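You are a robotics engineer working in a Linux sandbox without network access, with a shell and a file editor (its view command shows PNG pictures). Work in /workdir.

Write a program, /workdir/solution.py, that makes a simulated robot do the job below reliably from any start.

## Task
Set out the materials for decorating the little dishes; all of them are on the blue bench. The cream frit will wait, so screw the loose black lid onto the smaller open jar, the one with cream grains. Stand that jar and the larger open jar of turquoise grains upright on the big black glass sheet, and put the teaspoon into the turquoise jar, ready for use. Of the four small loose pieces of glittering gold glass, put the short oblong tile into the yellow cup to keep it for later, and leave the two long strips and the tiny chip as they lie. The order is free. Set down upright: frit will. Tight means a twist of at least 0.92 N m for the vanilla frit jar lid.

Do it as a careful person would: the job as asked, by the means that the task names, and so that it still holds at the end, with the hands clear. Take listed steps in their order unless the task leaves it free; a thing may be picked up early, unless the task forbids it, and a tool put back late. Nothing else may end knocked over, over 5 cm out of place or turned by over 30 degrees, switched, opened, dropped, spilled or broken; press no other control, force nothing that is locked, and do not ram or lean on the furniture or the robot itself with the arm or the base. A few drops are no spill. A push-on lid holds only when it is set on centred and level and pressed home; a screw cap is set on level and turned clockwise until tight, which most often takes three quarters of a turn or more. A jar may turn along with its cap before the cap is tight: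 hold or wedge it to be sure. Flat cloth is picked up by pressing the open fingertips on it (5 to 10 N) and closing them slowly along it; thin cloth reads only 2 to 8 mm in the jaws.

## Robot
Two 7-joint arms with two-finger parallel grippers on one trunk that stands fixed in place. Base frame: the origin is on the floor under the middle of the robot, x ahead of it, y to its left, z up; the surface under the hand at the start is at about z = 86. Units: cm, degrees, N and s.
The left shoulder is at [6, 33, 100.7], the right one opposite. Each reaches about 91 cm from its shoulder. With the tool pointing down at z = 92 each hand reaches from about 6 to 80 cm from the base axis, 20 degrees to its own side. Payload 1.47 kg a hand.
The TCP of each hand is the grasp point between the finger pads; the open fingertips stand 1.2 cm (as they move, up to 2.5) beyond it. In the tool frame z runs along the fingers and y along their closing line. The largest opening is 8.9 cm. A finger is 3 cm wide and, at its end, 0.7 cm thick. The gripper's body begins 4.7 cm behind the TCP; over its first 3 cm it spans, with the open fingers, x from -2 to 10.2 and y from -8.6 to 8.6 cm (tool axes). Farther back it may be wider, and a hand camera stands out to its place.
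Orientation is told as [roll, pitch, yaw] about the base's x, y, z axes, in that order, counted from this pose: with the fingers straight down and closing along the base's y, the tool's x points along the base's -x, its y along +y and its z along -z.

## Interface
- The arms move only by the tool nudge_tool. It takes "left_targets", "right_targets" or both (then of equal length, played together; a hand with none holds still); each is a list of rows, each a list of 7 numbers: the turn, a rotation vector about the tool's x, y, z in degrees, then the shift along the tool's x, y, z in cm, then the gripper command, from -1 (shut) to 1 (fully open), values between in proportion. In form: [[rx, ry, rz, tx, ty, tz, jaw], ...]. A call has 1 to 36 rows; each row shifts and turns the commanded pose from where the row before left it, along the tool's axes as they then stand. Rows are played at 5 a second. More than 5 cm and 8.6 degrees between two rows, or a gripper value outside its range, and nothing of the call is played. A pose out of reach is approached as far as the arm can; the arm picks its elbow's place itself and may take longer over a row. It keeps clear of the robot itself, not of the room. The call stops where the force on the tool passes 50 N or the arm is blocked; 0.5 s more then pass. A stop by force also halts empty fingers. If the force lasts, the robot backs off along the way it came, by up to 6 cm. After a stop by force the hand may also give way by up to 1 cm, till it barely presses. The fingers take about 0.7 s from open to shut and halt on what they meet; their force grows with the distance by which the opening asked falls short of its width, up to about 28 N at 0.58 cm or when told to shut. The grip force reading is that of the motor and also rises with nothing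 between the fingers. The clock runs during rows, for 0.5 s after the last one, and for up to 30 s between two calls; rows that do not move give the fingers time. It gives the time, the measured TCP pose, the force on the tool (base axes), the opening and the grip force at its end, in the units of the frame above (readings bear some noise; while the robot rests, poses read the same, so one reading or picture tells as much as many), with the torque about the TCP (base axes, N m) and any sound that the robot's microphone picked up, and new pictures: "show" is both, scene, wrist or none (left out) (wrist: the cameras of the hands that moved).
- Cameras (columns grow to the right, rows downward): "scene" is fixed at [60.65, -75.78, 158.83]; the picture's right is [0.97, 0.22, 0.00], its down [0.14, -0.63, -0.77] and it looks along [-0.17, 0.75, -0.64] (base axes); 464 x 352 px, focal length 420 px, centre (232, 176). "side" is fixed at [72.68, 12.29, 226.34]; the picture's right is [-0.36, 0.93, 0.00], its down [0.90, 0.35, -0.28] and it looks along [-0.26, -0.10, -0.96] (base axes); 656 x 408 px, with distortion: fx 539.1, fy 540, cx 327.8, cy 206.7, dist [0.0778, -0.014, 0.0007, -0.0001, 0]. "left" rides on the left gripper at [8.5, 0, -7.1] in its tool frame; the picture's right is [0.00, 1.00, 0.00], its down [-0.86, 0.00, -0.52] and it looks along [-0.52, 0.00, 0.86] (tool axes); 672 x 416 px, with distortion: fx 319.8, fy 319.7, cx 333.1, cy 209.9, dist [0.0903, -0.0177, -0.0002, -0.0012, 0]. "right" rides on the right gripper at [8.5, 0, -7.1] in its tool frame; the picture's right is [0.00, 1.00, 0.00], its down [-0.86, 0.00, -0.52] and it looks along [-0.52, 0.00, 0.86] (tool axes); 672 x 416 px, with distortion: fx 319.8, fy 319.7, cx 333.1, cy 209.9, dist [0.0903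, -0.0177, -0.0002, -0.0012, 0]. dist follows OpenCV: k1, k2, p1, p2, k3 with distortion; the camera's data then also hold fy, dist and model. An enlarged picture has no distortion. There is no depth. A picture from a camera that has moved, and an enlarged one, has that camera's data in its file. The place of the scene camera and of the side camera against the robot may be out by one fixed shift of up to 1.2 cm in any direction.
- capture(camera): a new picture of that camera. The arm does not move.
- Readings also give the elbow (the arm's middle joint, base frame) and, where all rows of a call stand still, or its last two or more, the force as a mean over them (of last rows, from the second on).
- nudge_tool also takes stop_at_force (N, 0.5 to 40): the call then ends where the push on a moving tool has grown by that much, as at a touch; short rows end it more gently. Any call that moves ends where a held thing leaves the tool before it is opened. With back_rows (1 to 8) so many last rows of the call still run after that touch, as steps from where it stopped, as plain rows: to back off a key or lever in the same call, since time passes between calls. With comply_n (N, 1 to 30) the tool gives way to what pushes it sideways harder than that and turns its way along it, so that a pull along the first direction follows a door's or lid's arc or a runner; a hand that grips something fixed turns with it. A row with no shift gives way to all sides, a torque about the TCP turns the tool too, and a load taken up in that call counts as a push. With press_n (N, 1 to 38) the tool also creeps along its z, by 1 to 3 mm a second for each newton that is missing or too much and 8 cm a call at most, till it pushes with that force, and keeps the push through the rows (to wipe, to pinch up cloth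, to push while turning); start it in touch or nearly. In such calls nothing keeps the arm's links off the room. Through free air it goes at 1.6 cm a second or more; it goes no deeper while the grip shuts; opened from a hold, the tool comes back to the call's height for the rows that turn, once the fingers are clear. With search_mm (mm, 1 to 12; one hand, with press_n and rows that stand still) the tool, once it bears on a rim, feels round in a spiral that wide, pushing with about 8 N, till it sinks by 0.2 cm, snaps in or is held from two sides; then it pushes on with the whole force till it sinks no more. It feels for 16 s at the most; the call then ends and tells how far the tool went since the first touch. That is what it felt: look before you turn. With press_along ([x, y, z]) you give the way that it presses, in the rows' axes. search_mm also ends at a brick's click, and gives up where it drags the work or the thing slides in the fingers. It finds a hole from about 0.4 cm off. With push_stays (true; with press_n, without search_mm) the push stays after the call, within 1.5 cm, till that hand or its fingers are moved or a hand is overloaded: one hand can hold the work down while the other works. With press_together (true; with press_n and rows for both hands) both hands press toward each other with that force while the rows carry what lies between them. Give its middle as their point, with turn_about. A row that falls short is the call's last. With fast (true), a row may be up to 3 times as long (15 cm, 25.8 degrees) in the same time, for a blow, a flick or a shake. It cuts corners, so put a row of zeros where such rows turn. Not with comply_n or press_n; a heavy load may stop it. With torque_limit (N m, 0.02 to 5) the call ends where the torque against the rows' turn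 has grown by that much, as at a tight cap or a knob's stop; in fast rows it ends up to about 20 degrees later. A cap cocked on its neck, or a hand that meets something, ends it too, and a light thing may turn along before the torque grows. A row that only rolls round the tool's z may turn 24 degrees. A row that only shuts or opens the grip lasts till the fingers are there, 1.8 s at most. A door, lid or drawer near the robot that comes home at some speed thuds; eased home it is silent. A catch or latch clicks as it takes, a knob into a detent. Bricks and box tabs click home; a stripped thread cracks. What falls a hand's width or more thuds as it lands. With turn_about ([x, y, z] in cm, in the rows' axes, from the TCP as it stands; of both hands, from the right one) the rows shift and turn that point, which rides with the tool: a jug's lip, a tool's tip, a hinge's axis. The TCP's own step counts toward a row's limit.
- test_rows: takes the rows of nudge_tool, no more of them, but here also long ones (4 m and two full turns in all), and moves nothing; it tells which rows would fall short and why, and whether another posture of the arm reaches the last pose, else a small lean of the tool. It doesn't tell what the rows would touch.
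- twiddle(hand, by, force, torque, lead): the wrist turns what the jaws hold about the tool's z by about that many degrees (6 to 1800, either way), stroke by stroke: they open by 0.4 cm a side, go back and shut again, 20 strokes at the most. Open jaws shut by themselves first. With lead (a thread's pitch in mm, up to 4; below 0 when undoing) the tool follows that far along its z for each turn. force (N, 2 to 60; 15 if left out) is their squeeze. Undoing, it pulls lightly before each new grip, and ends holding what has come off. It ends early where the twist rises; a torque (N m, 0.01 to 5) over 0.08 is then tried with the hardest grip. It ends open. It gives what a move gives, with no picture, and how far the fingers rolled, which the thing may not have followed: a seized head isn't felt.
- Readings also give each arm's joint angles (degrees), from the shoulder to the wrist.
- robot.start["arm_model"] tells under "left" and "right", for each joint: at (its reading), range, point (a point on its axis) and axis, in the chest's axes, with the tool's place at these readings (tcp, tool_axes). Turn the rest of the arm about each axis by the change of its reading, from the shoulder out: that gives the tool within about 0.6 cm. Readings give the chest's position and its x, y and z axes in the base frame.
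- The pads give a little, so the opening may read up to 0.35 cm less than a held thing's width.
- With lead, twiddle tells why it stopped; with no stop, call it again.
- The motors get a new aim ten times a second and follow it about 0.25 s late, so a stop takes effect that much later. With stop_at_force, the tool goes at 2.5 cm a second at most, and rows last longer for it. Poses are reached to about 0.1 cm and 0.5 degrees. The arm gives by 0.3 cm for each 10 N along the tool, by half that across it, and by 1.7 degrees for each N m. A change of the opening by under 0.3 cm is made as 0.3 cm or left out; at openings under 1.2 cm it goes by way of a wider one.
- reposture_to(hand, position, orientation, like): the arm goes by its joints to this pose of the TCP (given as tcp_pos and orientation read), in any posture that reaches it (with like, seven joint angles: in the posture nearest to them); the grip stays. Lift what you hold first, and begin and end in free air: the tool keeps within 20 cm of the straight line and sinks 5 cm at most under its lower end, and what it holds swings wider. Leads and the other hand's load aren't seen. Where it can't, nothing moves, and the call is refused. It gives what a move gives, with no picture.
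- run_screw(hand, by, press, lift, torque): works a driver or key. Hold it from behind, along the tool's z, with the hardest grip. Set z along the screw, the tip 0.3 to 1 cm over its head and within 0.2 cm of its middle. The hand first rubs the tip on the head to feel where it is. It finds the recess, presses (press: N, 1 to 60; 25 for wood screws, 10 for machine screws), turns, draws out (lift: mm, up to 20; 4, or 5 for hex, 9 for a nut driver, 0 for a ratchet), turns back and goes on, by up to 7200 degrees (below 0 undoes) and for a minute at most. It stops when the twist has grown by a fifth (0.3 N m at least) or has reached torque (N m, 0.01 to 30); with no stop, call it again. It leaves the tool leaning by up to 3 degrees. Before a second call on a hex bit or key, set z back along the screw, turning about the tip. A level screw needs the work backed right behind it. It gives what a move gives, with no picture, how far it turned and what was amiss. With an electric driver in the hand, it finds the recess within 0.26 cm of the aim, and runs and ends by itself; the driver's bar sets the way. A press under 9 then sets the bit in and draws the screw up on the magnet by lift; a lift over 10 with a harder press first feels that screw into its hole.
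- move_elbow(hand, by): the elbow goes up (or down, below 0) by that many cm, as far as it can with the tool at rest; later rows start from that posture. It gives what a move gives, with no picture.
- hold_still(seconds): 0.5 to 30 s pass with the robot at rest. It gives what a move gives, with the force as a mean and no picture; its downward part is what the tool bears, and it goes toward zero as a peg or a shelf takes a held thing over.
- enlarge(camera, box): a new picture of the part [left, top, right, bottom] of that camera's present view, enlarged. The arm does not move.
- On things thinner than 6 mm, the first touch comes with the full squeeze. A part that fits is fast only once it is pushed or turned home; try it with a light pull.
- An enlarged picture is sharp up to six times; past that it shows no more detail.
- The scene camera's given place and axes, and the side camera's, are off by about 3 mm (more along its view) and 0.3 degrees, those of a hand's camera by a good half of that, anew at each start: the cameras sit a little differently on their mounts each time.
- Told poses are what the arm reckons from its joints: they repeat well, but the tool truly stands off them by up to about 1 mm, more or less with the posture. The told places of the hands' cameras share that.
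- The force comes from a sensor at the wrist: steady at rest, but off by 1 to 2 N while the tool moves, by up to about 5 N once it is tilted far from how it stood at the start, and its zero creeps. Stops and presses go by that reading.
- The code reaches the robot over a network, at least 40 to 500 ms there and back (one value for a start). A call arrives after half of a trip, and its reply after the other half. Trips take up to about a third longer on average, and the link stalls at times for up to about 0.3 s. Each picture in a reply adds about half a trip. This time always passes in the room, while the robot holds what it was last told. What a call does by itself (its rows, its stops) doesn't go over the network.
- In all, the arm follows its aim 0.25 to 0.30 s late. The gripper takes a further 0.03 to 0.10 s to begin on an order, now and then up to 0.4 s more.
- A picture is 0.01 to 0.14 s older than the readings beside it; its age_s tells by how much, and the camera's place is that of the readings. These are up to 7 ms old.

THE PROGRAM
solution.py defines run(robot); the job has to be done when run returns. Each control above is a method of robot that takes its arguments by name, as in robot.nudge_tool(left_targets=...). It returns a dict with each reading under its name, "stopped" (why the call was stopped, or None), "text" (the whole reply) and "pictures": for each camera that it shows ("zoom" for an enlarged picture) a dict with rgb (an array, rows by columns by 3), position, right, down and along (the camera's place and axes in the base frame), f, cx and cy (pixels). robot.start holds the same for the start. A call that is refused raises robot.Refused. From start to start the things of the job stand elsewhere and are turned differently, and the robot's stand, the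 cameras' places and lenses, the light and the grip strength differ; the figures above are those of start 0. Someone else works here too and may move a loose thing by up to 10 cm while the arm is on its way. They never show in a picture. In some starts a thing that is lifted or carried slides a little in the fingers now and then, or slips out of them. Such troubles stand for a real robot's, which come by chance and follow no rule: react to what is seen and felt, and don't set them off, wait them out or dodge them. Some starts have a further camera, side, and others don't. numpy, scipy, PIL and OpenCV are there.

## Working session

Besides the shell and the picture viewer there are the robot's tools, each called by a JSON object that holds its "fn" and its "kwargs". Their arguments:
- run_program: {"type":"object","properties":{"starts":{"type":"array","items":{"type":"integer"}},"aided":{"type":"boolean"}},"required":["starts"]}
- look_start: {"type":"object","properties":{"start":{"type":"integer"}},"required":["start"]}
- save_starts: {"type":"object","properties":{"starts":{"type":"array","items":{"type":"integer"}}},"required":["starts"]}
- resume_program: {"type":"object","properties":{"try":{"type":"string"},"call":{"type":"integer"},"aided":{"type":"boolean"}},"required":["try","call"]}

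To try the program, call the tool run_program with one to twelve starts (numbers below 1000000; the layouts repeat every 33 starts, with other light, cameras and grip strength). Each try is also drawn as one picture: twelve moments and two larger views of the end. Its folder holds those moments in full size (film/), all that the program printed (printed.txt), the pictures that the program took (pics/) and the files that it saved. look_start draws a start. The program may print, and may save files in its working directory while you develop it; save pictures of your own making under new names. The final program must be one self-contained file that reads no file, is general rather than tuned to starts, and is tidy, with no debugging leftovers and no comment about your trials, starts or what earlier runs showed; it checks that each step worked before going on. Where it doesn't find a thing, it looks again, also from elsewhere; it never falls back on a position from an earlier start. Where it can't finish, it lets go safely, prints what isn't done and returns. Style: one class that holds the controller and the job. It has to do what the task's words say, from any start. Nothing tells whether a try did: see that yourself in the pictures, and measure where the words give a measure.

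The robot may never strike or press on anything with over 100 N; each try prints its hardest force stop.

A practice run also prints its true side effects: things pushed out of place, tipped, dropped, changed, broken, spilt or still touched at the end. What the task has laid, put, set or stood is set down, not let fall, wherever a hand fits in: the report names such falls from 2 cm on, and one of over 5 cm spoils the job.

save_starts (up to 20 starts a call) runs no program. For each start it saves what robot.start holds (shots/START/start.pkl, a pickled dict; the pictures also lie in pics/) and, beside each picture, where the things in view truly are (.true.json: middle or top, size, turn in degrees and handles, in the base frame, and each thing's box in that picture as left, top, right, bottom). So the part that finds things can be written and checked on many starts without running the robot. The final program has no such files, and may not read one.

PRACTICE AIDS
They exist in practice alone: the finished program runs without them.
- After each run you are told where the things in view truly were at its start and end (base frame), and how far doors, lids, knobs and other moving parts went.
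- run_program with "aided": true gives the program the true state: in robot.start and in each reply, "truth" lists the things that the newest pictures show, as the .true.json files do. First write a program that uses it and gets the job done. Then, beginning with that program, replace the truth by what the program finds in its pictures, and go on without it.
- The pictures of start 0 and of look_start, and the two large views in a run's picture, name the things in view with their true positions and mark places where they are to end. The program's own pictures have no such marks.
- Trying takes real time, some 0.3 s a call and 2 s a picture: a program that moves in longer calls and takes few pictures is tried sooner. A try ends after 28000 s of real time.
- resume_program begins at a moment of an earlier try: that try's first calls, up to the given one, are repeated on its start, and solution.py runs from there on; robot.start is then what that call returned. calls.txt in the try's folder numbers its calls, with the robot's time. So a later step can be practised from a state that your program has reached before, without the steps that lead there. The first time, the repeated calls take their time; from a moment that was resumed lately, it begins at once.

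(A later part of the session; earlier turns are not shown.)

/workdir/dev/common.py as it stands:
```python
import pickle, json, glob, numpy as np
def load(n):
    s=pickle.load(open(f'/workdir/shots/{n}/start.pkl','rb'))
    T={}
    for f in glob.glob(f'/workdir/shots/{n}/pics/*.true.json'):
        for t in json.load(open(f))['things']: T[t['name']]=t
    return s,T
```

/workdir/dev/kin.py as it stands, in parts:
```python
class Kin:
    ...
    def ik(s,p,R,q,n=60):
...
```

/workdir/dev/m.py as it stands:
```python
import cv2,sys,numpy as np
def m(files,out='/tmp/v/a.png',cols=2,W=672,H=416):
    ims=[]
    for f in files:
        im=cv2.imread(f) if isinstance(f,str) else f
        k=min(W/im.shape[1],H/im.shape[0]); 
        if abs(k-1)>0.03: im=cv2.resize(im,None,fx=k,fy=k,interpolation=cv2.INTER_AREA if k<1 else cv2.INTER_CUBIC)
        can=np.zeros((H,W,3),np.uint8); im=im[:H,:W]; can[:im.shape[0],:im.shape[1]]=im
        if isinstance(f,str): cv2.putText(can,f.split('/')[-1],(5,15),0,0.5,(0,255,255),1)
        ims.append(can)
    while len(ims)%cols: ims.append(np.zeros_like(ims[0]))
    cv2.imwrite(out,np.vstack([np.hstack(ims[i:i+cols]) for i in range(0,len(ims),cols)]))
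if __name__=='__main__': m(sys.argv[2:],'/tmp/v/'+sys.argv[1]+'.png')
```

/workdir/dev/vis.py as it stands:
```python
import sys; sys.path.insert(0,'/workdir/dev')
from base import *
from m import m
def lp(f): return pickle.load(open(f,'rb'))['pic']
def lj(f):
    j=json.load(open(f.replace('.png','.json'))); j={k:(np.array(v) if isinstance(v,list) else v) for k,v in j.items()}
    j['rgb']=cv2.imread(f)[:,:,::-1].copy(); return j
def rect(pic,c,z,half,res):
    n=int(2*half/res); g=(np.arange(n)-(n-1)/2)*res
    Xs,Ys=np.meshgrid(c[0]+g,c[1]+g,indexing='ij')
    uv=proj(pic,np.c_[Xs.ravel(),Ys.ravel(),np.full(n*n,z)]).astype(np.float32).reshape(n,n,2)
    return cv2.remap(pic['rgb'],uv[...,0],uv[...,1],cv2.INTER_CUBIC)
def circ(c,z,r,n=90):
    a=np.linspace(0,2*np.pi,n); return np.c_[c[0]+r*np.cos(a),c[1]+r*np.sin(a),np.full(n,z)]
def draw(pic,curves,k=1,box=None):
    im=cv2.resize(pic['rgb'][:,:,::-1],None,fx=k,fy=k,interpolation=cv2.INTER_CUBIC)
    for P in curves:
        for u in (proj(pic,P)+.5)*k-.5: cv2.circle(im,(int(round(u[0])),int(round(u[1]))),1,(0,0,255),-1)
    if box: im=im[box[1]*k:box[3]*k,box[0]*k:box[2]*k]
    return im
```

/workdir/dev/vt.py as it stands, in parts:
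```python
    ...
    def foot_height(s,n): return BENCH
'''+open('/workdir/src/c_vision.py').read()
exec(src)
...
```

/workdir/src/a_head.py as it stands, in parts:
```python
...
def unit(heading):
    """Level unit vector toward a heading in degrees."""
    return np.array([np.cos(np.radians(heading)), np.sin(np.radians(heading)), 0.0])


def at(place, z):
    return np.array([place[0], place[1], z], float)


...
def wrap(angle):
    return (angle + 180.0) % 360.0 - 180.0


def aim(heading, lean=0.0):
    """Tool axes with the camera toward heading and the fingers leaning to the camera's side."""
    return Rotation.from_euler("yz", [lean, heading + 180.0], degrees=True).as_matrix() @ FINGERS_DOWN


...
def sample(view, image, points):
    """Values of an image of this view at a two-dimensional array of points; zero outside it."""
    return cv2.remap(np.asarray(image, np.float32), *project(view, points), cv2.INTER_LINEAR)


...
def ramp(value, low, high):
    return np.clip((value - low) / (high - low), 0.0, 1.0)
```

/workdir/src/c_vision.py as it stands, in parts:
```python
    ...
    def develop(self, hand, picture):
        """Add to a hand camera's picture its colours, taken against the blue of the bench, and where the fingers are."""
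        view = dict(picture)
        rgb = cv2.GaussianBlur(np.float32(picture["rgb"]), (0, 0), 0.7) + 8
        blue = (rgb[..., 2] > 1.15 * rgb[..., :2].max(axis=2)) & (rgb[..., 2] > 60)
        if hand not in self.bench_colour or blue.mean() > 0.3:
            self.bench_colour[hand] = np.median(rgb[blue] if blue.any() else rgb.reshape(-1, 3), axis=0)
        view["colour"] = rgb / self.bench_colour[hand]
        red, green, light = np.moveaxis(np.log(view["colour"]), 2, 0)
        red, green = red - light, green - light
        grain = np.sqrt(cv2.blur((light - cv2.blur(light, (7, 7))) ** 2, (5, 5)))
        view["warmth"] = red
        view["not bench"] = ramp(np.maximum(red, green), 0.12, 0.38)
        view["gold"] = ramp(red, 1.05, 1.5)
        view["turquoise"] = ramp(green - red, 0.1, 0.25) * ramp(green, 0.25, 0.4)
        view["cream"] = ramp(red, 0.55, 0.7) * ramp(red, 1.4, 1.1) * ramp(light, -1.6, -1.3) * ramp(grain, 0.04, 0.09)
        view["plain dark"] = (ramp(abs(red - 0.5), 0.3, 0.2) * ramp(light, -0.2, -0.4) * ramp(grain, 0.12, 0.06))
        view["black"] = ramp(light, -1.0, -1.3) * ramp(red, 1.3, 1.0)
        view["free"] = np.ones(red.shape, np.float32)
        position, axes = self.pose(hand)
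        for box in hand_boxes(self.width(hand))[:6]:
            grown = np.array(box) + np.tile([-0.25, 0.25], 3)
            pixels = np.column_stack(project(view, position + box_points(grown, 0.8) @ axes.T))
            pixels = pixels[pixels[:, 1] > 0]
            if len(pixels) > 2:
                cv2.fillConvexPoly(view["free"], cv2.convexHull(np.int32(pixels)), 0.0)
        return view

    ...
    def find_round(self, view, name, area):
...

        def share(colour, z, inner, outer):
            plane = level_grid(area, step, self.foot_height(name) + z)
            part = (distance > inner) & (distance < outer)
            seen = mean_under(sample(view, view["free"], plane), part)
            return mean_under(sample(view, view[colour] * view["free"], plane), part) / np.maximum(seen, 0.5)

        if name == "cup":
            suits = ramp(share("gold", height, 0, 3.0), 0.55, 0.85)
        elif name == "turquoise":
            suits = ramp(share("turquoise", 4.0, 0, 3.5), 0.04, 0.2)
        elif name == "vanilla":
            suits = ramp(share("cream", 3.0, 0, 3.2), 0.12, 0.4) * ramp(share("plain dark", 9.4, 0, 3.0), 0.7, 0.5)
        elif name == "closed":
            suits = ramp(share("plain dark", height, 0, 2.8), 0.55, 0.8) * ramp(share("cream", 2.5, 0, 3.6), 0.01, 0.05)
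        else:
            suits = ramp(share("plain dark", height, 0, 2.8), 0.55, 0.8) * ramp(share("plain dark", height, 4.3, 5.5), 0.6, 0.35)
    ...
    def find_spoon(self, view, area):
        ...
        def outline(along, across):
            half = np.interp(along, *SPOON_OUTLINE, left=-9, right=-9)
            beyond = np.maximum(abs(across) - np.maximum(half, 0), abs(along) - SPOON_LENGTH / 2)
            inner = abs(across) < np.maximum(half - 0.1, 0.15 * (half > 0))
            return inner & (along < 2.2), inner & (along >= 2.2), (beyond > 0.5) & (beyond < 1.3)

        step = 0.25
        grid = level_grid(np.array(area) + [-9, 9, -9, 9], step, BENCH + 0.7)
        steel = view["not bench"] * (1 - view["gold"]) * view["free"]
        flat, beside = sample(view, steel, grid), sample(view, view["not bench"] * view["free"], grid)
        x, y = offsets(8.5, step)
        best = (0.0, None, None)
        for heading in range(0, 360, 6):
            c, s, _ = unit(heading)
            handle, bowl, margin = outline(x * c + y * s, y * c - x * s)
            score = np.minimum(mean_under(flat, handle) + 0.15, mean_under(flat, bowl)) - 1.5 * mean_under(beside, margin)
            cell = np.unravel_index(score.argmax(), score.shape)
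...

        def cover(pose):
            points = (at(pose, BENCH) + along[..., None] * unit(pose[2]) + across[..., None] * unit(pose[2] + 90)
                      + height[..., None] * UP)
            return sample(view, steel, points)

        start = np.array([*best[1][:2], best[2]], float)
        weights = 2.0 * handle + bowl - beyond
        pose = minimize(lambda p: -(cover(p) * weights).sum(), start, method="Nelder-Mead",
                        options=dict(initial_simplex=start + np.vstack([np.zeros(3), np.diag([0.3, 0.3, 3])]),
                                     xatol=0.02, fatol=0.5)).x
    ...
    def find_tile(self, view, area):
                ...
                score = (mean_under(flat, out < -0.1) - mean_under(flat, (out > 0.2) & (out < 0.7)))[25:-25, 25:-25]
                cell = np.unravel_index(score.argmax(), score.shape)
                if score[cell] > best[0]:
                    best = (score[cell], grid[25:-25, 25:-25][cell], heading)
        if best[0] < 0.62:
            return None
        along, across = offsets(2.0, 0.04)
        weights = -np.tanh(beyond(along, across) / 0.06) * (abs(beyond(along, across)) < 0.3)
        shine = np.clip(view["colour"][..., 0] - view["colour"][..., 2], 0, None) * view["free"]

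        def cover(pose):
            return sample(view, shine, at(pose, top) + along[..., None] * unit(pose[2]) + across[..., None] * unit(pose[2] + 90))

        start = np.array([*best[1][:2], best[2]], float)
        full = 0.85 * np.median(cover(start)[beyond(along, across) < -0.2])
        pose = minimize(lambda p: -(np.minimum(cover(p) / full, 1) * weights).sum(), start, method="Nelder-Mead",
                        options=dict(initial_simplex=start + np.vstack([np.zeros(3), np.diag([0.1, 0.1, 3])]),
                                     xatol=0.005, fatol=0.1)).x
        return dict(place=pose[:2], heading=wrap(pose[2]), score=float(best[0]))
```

View /workdir/start0/pics/000_side.png

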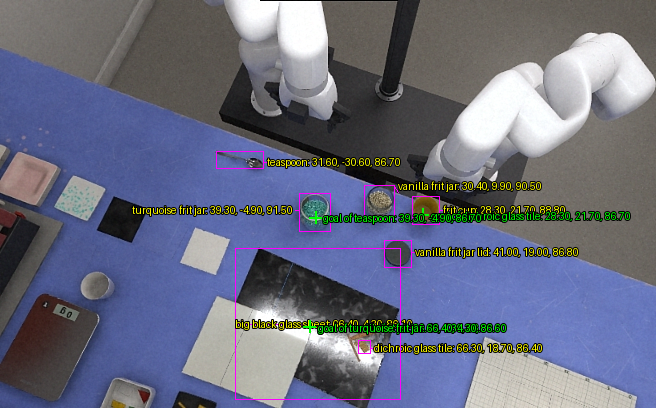

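View /workdir/start0/pics/000_scene.png

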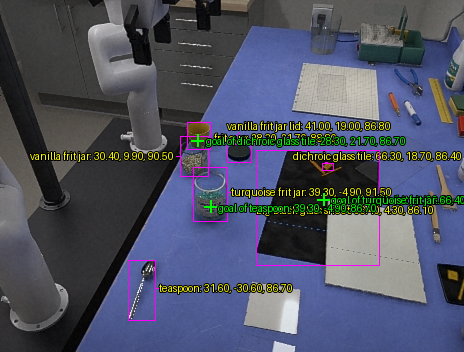

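```bash
cd /workdir; python3 - <<'E'
import sys; sys.path.insert(0,'dev')
from common import load
import numpy as np
N={'sheet':'big black glass sheet','cup':'frit cup','lid':'vanilla frit jar lid','tur':'turquoise frit jar','van':'vanilla frit jar','spn':'teaspoon','tile':'dichroic glass tile'}
for n in range(34):
    s,T=load(n)
    o=f'{n:2d} '
    for k,v in N.items():
        t=T.get(v)
        o+=f"{k}({t['centre'][0]:.0f},{t['centre'][1]:.0f}{','+str(int(t['yaw'])) if k=='spn' else ''}) " if t else k+'? '
    o+=f"L{np.round(s['left_tcp_pos']).astype(int).tolist()} R{np.round(s['right_tcp_pos']).astype(int).tolist()} {'S' if 'side' in s['pictures'] else ''}".replace(', ',',')
    print(o)
E
cat dev/e4.py | head -60; cat dev/e3.py | head -60
```

```text
 0 sheet(66,4) cup(28,22) lid(41,19) tur(39,-5) van(30,10) spn(32,-31,93) tile(66,19) L[33,21,124] R[31,-8,129] S
 1 sheet(66,-1) cup(39,40) lid(41,14) tur(41,-19) van(35,4) spn(38,-33,136) tile(66,14) L[29,13,127] R[36,-16,123] S
 2 sheet(66,-1) cup(37,24) lid(41,14) tur(43,-18) van(35,-5) spn(40,-38,58) tile(66,14) L[38,10,118] R[33,-21,128] S
 3 sheet(66,-6) cup(33,21) lid(41,9) tur(45,-25) van(46,-3) spn(34,-48,73) tile(66,9) L[31,7,128] R[31,-24,126] S
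 4 sheet(66,-6) cup(40,40) lid(41,9) tur(46,-34) van(41,-14) spn(46,-47,-17) tile(66,9) L[39,6,119] R[33,-21,122] S
 5 sheet(66,4) cup(45,47) lid(41,19) tur(31,-17) van(46,6) spn(39,-43,152) tile(66,19) L[34,19,118] R[37,-13,120] S
 6 sheet(66,-1) cup(28,40) lid? tur(42,-36) van(36,-20) spn(33,-44,180) tile(66,14) L[40,54,116] R[31,-24,125] S
 7 sheet(66,4) cup(60,29) lid(41,19) tur(44,-21) van(29,21) spn(30,-9,129) tile(66,19) L[35,18,125] R[37,-14,118] S
 8 sheet(66,-1) cup(56,34) lid(41,14) tur(38,-19) van(29,-4) spn(36,-45,87) tile(66,14) L[38,10,119] R[34,-20,120] S
 9 sheet(66,-1) cup(52,26) lid(41,14) tur(42,-17) van(31,1) spn(44,-51,-76) tile(66,14) L[31,9,125] R[36,-16,120] S
10 sheet(66,4) cup(44,43) lid(41,19) tur(36,-16) van(42,0) spn(33,-33,-152) tile(66,19) L[30,12,127] R[37,-11,120] S
11 sheet(66,4) cup(43,57) lid(41,19) tur(40,-5) van(30,9) spn(33,-25,66) tile(66,19) L[28,16,128] R[32,-5,124] S
12 sheet(66,-6) cup(45,25) lid(41,9) tur(39,-14) van(48,-0) spn(41,-49,-142) tile(66,9) L[31,9,126] R[35,-17,125] S
13 sheet(71,4) cup(35,30) lid(46,19) tur(35,-9) van(37,9) spn(37,-36,-126) tile(71,19) L[33,21,125] R[31,-8,127] S
14 sheet(66,4) cup(38,46) lid(41,19) tur(38,-2) van(30,20) spn(50,-20,-89) tile(66,19) L[32,23,120] R[32,-6,125] S
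15 sheet(66,-1) cup(32,38) lid(41,14) tur(44,-4) van(30,5) spn(36,-49,-68) tile(66,14) L[34,19,126] R[37,-14,121] S
16 sheet(71,-1) cup(50,24) lid(46,14) tur(52,-17) van(41,-6) spn(36,-33,171) tile(71,14) L[36,15,126] R[29,-13,128] S
17 sheet(66,-6) cup(46,35) lid(41,9) tur(38,-17) van(30,11) spn(28,-14,103) tile(66,9) L[34,19,119] R[30,-11,126] S
18 sheet(66,-1) cup(28,32) lid(41,14) tur(30,-15) van(32,-2) spn(46,-28,-30) tile(66,14) L[35,18,122] R[36,-16,120] S
19 sheet(66,-1) cup(49,31) lid(41,14) tur(41,-13) van(30,-12) spn(40,-47,63) tile(66,14) L[38,10,121] R[34,-19,119] S
20 sheet(66,-1) cup(56,31) lid(41,14) tur(46,-35) van(47,3) spn(33,-13,63) tile(66,14) L[36,15,122] R[29,-15,128] S
21 sheet(66,4) cup(40,42) lid(41,19) tur(46,-12) van(31,12) spn(46,-42,124) tile(66,19) L[36,16,123] R[36,-14,125] S
22 sheet(66,4) cup(47,45) lid(41,19) tur(44,-22) van(32,-10) spn(29,-34,-108) tile(66,19) L[31,10,127] R[37,-13,122] S
23 sheet(66,-6) cup(29,28) lid(41,9) tur(43,-22) van(46,-2) spn(41,-50,16) tile(66,9) L[37,13,121] R[33,-22,125] S
24 sheet(71,-1) cup(53,37) lid(46,14) tur(41,-19) van(44,-2) spn(43,-37,16) tile(71,14) L[36,15,122] R[34,-19,121] S
25 sheet(66,4) cup(44,48) lid(41,19) tur(35,-16) van(38,3) spn(44,-31,119) tile(66,19) L[34,20,123] R[38,-11,121] S
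26 sheet(71,-1) cup(46,36) lid(46,14) tur(37,-14) van(50,1) spn(52,-51,-73) tile(71,14) L[36,14,122] R[35,-17,119] S
27 sheet(66,-1) cup(30,16) lid(41,14) tur(42,-16) van(35,4) spn(38,-35,115) tile(66,14) L[36,14,121] R[35,-19,123] S
28 sheet(66,-1) cup(48,3) lid(41,14) tur(47,-20) van(29,12) spn(34,-17,-59) tile(66,14) L[30,12,128] R[35,-18,126] S
29 sheet(66,4) cup(41,53) lid(41,19) tur(47,-13) van(45,2) spn(37,-19,-92) tile(66,19) L[33,20,125] R[38,-11,120] S
30 sheet(66,-1) cup(36,34) lid(41,14) tur(45,-19) van(32,-17) spn(34,-36,-13) tile(66,14) L[37,14,125] R[34,-19,122] S
31 sheet(71,-6) cup(37,36) lid(46,9) tur(51,-22) van(35,-18) spn(39,-39,-9) tile(71,9) L[38,10,124] R[35,-18,121] S
32 sheet(66,4) cup(38,38) lid(41,19) tur(42,-6) van(47,9) spn(30,-17,73) tile(66,19) L[31,24,126] R[31,-6,124] S
33 sheet(66,4) cup(28,22) lid(41,19) tur(39,-5) van(30,10) spn(32,-31,93) tile(66,19) L[35,18,122] R[37,-13,120] S
def run(robot):
    x=X(robot); x.jaw['left']=-1
    x.grip('left',8.87)
    x.cmd['left']=x.pose('left')
    x.go('left',x.cmd['left'][0]+[0,0,12]); x.go('left',[40,30,112],tool(100))
    def st(cam='right',keys=('turq','teas')):
        rep=robot.capture(camera=cam); T=x.truth(rep)
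        print('   ',[(k,T[k]['centre'],T[k]['yaw'],T[k]['tilt'],T[k]['foot_top_z']) for k in T if k.startswith(keys)])
    def zm(c,name,h=32):
        u=proj(sc,np.array(c,float))[0]; x.zoom('scene',[u[0]-h*1.3,u[1]-h,u[0]+h*1.3,u[1]+h],name)
    sc=robot.capture(camera='scene')['pictures']['scene']
    j=np.array([40.7,-19.1,0])
    x.go('right',j+[0,0,108],tool(-90))
    x.go('right',j+[0,0,96.2],step=2,still=3)
    x.grip('right',0,n=3)
    x.go('right',j+[0,0,97.7],step=0.5,still=4); st()
    zm(j+[0,0,94],'a')
    x.go('right',[58.5,-12,97.7],step=1.5,still=3)
    x.go('right',[58.5,-12,95.5],step=0.15,stop_at_force=5,tag='touch')
    x.grip('right',8.87,n=2)
    x.go('right',[58.5,-12,110],step=2); st()
    # spoon
    yaw=136; d=np.array([np.cos(np.radians(yaw)),np.sin(np.radians(yaw)),0]); c=np.array([38.2,-33.1,86])
    tilt=30; R=tool(yaw-180,-tilt)
    x.grip('right',3.0)
    corner=R@np.array([-1.5,0,2.45])
    g=c-d*5.6; p=g-corner
    x.go('right',[p[0],p[1],110],tool(yaw-180)); x.go('right',p+[0,0,2],R,step=3)
    x.go('right',p-[0,0,1],R,step=0.15,stop_at_force=4,tag='touch')
    x.go('right',x.cmd['right'][0]+[0,0,0.1],R)
    st(); zm(g+[0,0,2],'b',40)
    x.grip('right',0,n=3)
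    x.go('right',x.cmd['right'][0]+[0,0,3],R,step=1,still=4); st(); zm(g+[0,0,4],'c',40)
    x.go('right',[42,-25,110],R,step=3)

    R2=tool(-40,55)
    x.go('right',[50,-20,115],R2,step=3); st()
    tipT=R.T@(c+d*7+[0,0,1.0]-p); print('tip in tool',tipT)
    q=np.array([58.5,-12,99])-R2@tipT
    x.go('right',q,R2,step=3,still=3); st(); zm([58.5,-12,100],'d',50)
    x.go('right',q-[0,0,5],R2,step=0.4,stop_at_force=3,tag='touch'); st()
    if not x.last['stopped']:
        x.go('right',q-[0,0,13],R2,step=0.2,stop_at_force=3,tag='touch'); st()
    zm([58.5,-12,95],'e',50)
def run(robot):
    x=X(robot); x.jaw['left']=-1
    x.grip('left',7.9)
    p=x.pose('left')[0]; p[:2]=[35.0,3.5]; p[2]+=0.0
    x.cmd['left']=x.pose('left')
    x.go('left',p,tool(30)); x.go('left',p,tool(120)); x.go('left',p,tool(210)); x.go('left',p,tool(270))
    x.grip('left',0,n=3)
    def st():
        rep=robot.capture(camera='left'); T=x.truth(rep)
        print('   ',[(k[8:],T[k]['centre'],T[k]['yaw']) for k in T if k.startswith('vanilla')])
    for i in range(9):
        x.last=robot.nudge_tool(left_targets=[[0,0,5,0,0,0,-1]]*4,press_n=10); x.say('turn','left'); x.extra()
        if i%2==0: st()
    for f in (20,30,38,38):
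        x.last=robot.nudge_tool(left_targets=[[0,0,0,0,0,0,-1]]*4+[[0,0,2,0,0,0,-1]]*8,press_n=f); x.say('turn%d'%f,'left'); x.extra()
        st()
```

```bash
cd /workdir; mkdir -p /tmp/v; python3 - <<'E'
import sys; sys.path.insert(0,'dev')
from vis import *
a=lp('runs/003_start2/tile_left.pkl'); b=lp('runs/003_start2/tilez_zoom.pkl')
print(a['position'],a['along'],b['f'],b['rgb'].shape,b.keys())
m(['start0/pics/000_left.png','start0/pics/000_right.png',a['rgb'][:,:,::-1],b['rgb'][:,:,::-1]])
E
```

```text
[ 57.69  13.71 104.13] [ 5.172e-01  5.000e-04 -8.558e-01] 956.5 (416, 672, 3) dict_keys(['position', 'right', 'down', 'along', 'f', 'cx', 'cy', 'age_s', 'rgb'])
```

View /tmp/v/a.png

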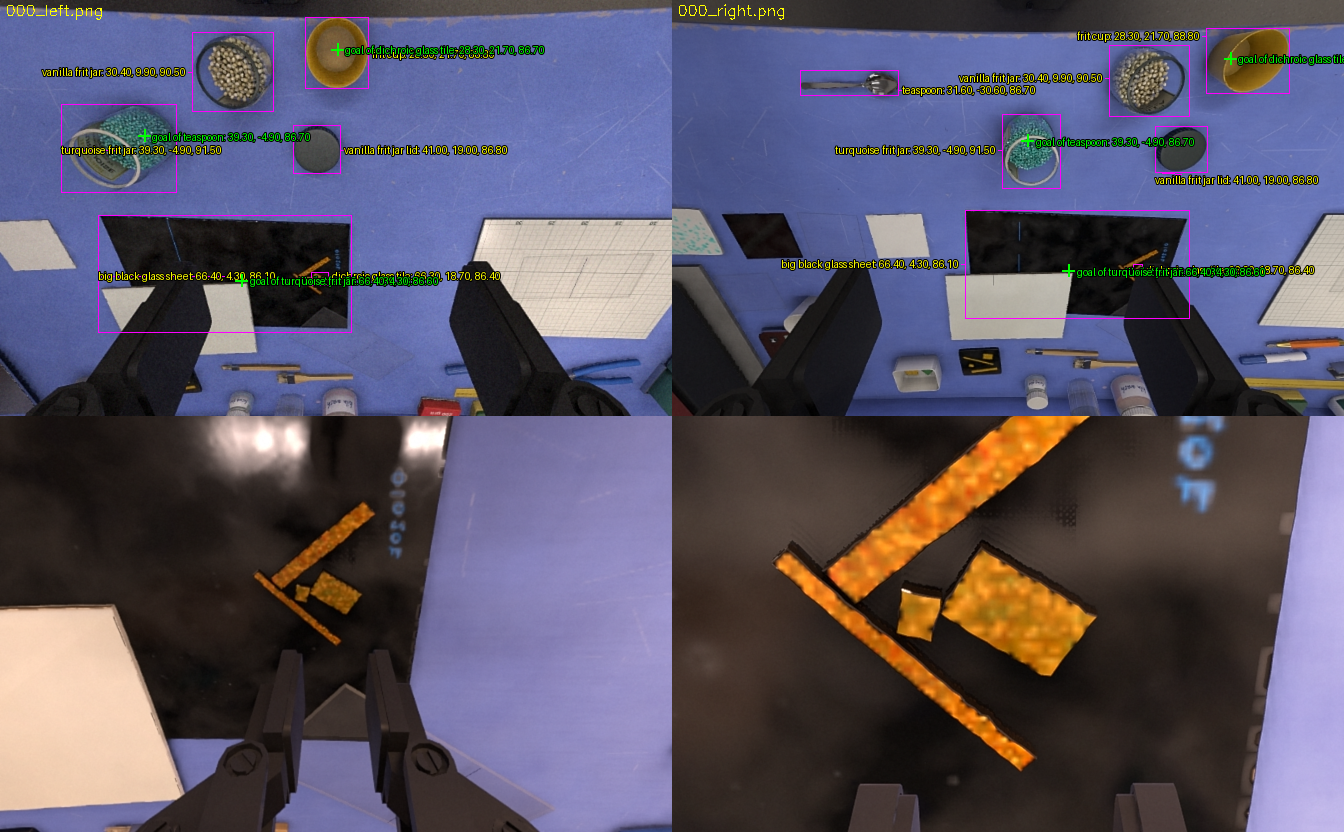

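```bash
cd /workdir; python3 - <<'E'
import re
s=open('src/c_vision.py').read()
s=s.replace('''        view["gold"] = ramp(red, 1.05, 1.5)
''','''        view["yellow"] = ramp(red, 1.05, 1.5)
        shine = view["colour"][..., 0] - 1.9 * view["colour"][..., 2]
        brightest = np.maximum(cv2.dilate(cv2.blur(shine, (3, 3)), np.ones((7, 7))), 0.25)
        view["gold"] = ramp(shine / brightest, 0.25, 0.65) * view["yellow"]
''')
s=s.replace('share("gold", height','share("yellow", height').replace('(1 - view["gold"])','(1 - view["yellow"])')
i=s.index('        shine = np.clip(view["colour"]'); j=s.index('        return dict(place=pose[:2], heading=wrap(pose[2]), score=float(best[0]))')
s=s[:i]+'''
        def cover(pose):
            return sample(view, gold, at(pose, top) + along[..., None] * unit(pose[2]) + across[..., None] * unit(pose[2] + 90))

        start = np.array([*best[1][:2], best[2]], float)
        pose = minimize(lambda p: -(cover(p) * weights).sum(), start, method="Nelder-Mead",
                        options=dict(initial_simplex=start + np.vstack([np.zeros(3), np.diag([0.1, 0.1, 3])]),
                                     xatol=0.005, fatol=0.1)).x
'''+s[j:]
s=s.replace('''        view["warmth"] = red\n''','')
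open('src/c_vision.py','w').write(s)
E
python3 dev/vt.py tile 40 2>&1 | cut -c1-200 | tail -40
```

```text
0 right tile FALSE {'place': array([85.78481536, 62.82324711]), 'heading': np.float64(89.43120659722217), 'score': 0.7385780811309814} [66.3, 18.7, 86.4] vis 0.0
1 right tile FALSE {'place': array([62.17301957, 14.1746396 ]), 'heading': np.float64(130.33468342619153), 'score': 0.7097678780555725} [66.3, 13.7, 86.4] vis 0.0
2 right tile FALSE {'place': array([87.13848668, 51.47133713]), 'heading': np.float64(27.782795320967864), 'score': 0.8246198296546936} [66.3, 13.7, 86.4] vis 0.5110677
3 left tile FALSE {'place': array([61.88634926,  9.38367077]), 'heading': np.float64(122.96507742307563), 'score': 0.7098042964935303} [66.3, 8.7, 86.4] vis 1.0
3 right tile FALSE {'place': array([86.73464304, 46.40540066]), 'heading': np.float64(93.29205403266735), 'score': 0.8478642702102661} [66.3, 8.7, 86.4] vis 0.0
4 right tile FALSE {'place': array([87.57595796, 45.71636752]), 'heading': np.float64(25.86999821450513), 'score': 0.7281656265258789} [66.3, 8.7, 86.4] vis 0.0
5 right tile FALSE {'place': array([65.53130561, 18.40886059]), 'heading': np.float64(56.12371647564669), 'score': 0.9141101241111755} [66.3, 18.7, 86.4] vis 0.7057292
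8 right tile FALSE {'place': array([66.39241919, 13.83371882]), 'heading': np.float64(36.84660886429404), 'score': 0.7837323546409607} [66.3, 13.7, 86.4] vis 0.6901042
9 right tile FALSE {'place': array([62.82380883, 14.41131441]), 'heading': np.float64(127.27805142639136), 'score': 0.7676218748092651} [66.3, 13.7, 86.4] vis 0.16536458
10 left tile FALSE {'place': array([62.15077023, 19.60861609]), 'heading': np.float64(127.22768627376183), 'score': 0.7399165630340576} [66.3, 18.7, 86.4] vis 1.0
10 right tile FALSE {'place': array([61.82113879, 19.29243997]), 'heading': np.float64(124.04288538774335), 'score': 0.719421923160553} [66.3, 18.7, 86.4] vis 0.44010416
11 right tile FALSE {'place': array([86.75852226, 62.9814516 ]), 'heading': np.float64(98.1233652780773), 'score': 0.7705713510513306} [66.3, 18.7, 86.4] vis 0.0
12 right tile FALSE {'place': array([86.40140189, 50.43313578]), 'heading': np.float64(94.38311925182768), 'score': 0.7552046775817871} [66.3, 8.7, 86.4] vis 0.0
13 left tile MISS vis 1.0 [71.3, 18.7, 86.4]
14 right tile FALSE {'place': array([85.6237401 , 63.53603885]), 'heading': np.float64(88.03387852923112), 'score': 0.7426981925964355} [66.3, 18.7, 86.4] vis 0.0
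15 right tile FALSE {'place': array([62.29817394, 15.12717891]), 'heading': np.float64(127.04755449388563), 'score': 0.6714171171188354} [66.3, 13.7, 86.4] vis 0.0
16 right tile FALSE {'place': array([71.33877736,  9.67855915]), 'heading': np.float64(0.7495897367237205), 'score': 0.681232213973999} [71.3, 13.7, 86.4] vis 0.0
17 right tile FALSE {'place': array([85.83048703, 52.96437847]), 'heading': np.float64(90.24844248664647), 'score': 0.7615405917167664} [66.3, 8.7, 86.4] vis 1.0
18 right tile FALSE {'place': array([62.64833915, 14.5074989 ]), 'heading': np.float64(127.43558168227537), 'score': 0.718358039855957} [66.3, 13.7, 86.4] vis 0.0
19 right tile FALSE {'place': array([62.36539784, 13.1933417 ]), 'heading': np.float64(127.94567669955654), 'score': 0.6559954285621643} [66.3, 13.7, 86.4] vis 0.33333334
20 right tile FALSE {'place': array([86.59061556, 59.28969849]), 'heading': np.float64(101.33459589639847), 'score': 0.7548376321792603} [66.3, 13.7, 86.4] vis 0.0
22 left tile FALSE {'place': array([62.38491014, 19.66899398]), 'heading': np.float64(126.26150466861372), 'score': 0.7373589873313904} [66.3, 18.7, 86.4] vis 1.0
23 right tile FALSE {'place': array([87.548746  , 46.78657697]), 'heading': np.float64(58.406643611157335), 'score': 0.797720193862915} [66.3, 8.7, 86.4] vis 0.0
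25 right tile FALSE {'place': array([62.82186436, 18.37005971]), 'heading': np.float64(127.05811942500242), 'score': 0.7090242505073547} [66.3, 18.7, 86.4] vis 0.34375
27 right tile FALSE {'place': array([65.86988706, 13.69334467]), 'heading': np.float64(40.68495008198886), 'score': 0.8758732080459595} [66.3, 13.7, 86.4] vis 0.63151044
28 right tile FALSE {'place': array([86.78513276, 50.60043619]), 'heading': np.float64(28.532960493362623), 'score': 0.7968059182167053} [66.3, 13.7, 86.4] vis 0.40364584
30 right tile FALSE {'place': array([63.37892266, 13.65851261]), 'heading': np.float64(128.796525755659), 'score': 0.7087401151657104} [66.3, 13.7, 86.4] vis 0.40983072
32 right tile FALSE {'place': array([86.3990221 , 61.59075949]), 'heading': np.float64(109.32010347117108), 'score': 0.734151303768158} [66.3, 18.7, 86.4] vis 0.0
33 left tile FALSE {'place': array([26.89199958, 24.52420277]), 'heading': np.float64(35.42230605313222), 'score': 0.6335218548774719} [66.3, 18.7, 86.4] vis 1.0
34 right tile FALSE {'place': array([66.24509544, 14.60705296]), 'heading': np.float64(38.747817146627085), 'score': 0.8390049934387207} [66.3, 13.7, 86.4] vis 0.5
35 left tile FALSE {'place': array([62.09966518, 14.81116106]), 'heading': np.float64(126.51987847642198), 'score': 0.6742957234382629} [66.3, 13.7, 86.4] vis 1.0
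35 right tile FALSE {'place': array([63.00125338, 13.84800021]), 'heading': np.float64(143.71421525738185), 'score': 0.6383616924285889} [66.3, 13.7, 86.4] vis 0.33333334
36 left tile MISS vis 1.0 [66.3, 8.7, 86.4]
36 right tile FALSE {'place': array([35.15041385, 22.72785303]), 'heading': np.float64(29.331554124704297), 'score': 0.7693549990653992} [66.3, 8.7, 86.4] vis 0.0
37 left tile FALSE {'place': array([85.86210784, 53.03089265]), 'heading': np.float64(67.21679289225207), 'score': 0.8745166063308716} [66.3, 8.7, 86.4] vis 1.0
38 right tile FALSE {'place': array([62.81461   , 18.16238687]), 'heading': np.float64(127.57997129129461), 'score': 0.6605013608932495} [66.3, 18.7, 86.4] vis 0.41666666
39 right tile FALSE {'place': array([62.8216036 , 14.54800007]), 'heading': np.float64(133.9092684914503), 'score': 0.7182478904724121} [66.3, 13.7, 86.4] vis 0.6458333
tile 38 mean [-0.15  0.02 -0.96  0.82  0.  ] sd [0.26 0.2  1.4  0.04 0.  ] minscore [0.74 0.77] time 0.18
```

```bash
cd /workdir; cat > /tmp/hold.py <<'E'
import sys; sys.path.insert(0,'/workdir/dev')
exec(open('/workdir/dev/base.py').read()); exec(open('/workdir/dev/kin.py').read()); exec(open('/workdir/src/a_head.py').read())
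from common import load
s,T=load(1); k=Kin(s,'right')
seed=[46,13,-30,141,104,81,-151]
def ok(j,h):
    R=aim(h,85); q=seed; worst=999
    for p in (at(j,115)-9*unit(h),at(j,103)-9*unit(h),at(j,91.4)-9*unit(h),at(j,91.4)):
        q=k.ik(p,R,q,80)
        if q is None: return None
        worst=min(worst,(q-k.lo).min(),(k.hi-q).min())
    return worst
for y in (30,20,10,0,-10,-20,-28):
    for x in (26,32,40,48,54):
        print((x,y),[(h,int(w)) for h in range(30,140,10) if (w:=ok((x,y),h)) is not None])
E
python3 /tmp/hold.py | sed 's/, /,/g'
```

```text
(26,30) [(30,0),(40,0),(50,0),(60,0),(80,0),(90,11),(100,20),(110,26),(120,31),(130,36)]
(32,30) [(30,0),(40,0),(50,0),(80,7),(90,17),(100,24),(110,30),(120,35),(130,41)]
(40,30) [(40,0),(50,0),(70,5),(80,16),(90,25),(100,31),(110,37),(120,42),(130,50)]
(48,30) [(30,0),(40,0),(60,1),(70,15),(80,24),(90,32),(100,38),(110,44),(120,52)]
(54,30) [(30,0),(40,0),(60,8),(70,22),(80,30),(90,38),(100,44),(110,49)]
(26,20) [(30,0),(40,0),(50,0),(80,2),(90,11),(100,17),(110,22),(120,25),(130,29)]
(32,20) [(30,0),(40,0),(50,0),(80,8),(90,16),(100,21),(110,26),(120,29),(130,33)]
(40,20) [(30,0),(40,0),(70,7),(80,16),(90,22),(100,27),(110,31),(120,35),(130,40)]
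(48,20) [(30,0),(40,0),(60,5),(70,15),(80,23),(90,29),(100,34),(110,38),(120,44),(130,41)]
(54,20) [(30,0),(60,12),(70,21),(80,29),(90,34),(100,39),(110,45),(120,44)]
(26,10) [(30,0),(40,0),(50,0),(70,0),(80,5),(90,11),(100,15),(110,18),(120,20),(130,22)]
(32,10) [(30,0),(40,0),(70,2),(80,9),(90,15),(100,19),(110,21),(120,23),(130,26)]
(40,10) [(30,0),(60,0),(70,8),(80,15),(90,20),(100,24),(110,26),(120,29),(130,32)]
(48,10) [(30,0),(60,7),(70,16),(80,22),(90,26),(100,30),(110,33),(120,37),(130,40)]
(54,10) [(30,0),(50,3),(60,14),(70,22),(80,27),(90,31),(100,35),(110,40),(120,44)]
(26,0) [(30,0),(40,0),(50,0),(90,5),(100,14),(110,14),(120,14),(130,15)]
(32,0) [(30,0),(40,0),(70,0),(80,7),(90,15),(100,15),(110,16),(120,17),(130,18)]
(40,0) [(30,0),(50,0),(60,5),(70,10),(80,16),(90,18),(100,20),(110,21),(120,23),(130,25)]
(48,0) [(50,4),(60,10),(70,17),(80,21),(90,24),(100,26),(110,28),(120,31),(130,32)]
(54,0) [(50,8),(60,16),(70,22),(80,26),(90,29),(100,32),(110,35),(120,38)]
(26,-10) [(30,0),(40,0),(90,6),(100,15),(110,3),(120,5),(130,6)]
(32,-10) [(30,0),(80,8),(90,15),(100,7),(110,8),(120,9),(130,10)]
(40,-10) [(60,0),(70,10),(80,14),(90,14),(100,14),(110,15),(120,16),(130,17)]
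(48,-10) [(40,2),(50,7),(60,13),(70,18),(80,20),(90,21),(100,22),(110,24),(120,25),(130,24)]
(54,-10) [(40,5),(50,12),(60,19),(70,23),(80,25),(90,26),(100,29),(110,31),(120,32)]
(26,-20) [(80,1),(90,10),(100,19),(110,25),(120,0),(130,0)]
(32,-20) [(70,3),(80,13),(90,22),(100,24),(110,0),(120,1),(130,1)]
(40,-20) [(60,10),(70,19),(80,22),(90,8),(100,8),(110,9),(120,9),(130,8)]
(48,-20) [(40,3),(50,5),(60,13),(70,16),(80,16),(90,17),(100,18),(110,19),(120,18),(130,16)]
(54,-20) [(30,4),(40,9),(50,19),(60,21),(70,22),(80,23),(90,24),(100,26),(110,27),(120,27)]
(26,-28) [(70,7),(80,14),(90,21),(100,26),(110,28),(120,0),(130,0)]
(32,-28) [(60,5),(70,13),(80,22),(90,28),(100,32),(110,0),(120,0),(130,0)]
(40,-28) [(50,10),(60,18),(70,27),(80,28),(90,4),(100,2),(110,3),(120,3),(130,1)]
(48,-28) [(30,0),(40,0),(50,13),(60,20),(70,27),(80,14),(90,14),(100,15),(110,14),(120,11)]
(54,-28) [(30,7),(40,5),(50,14),(60,23),(70,21),(80,22),(90,24),(100,24),(110,24)]
```

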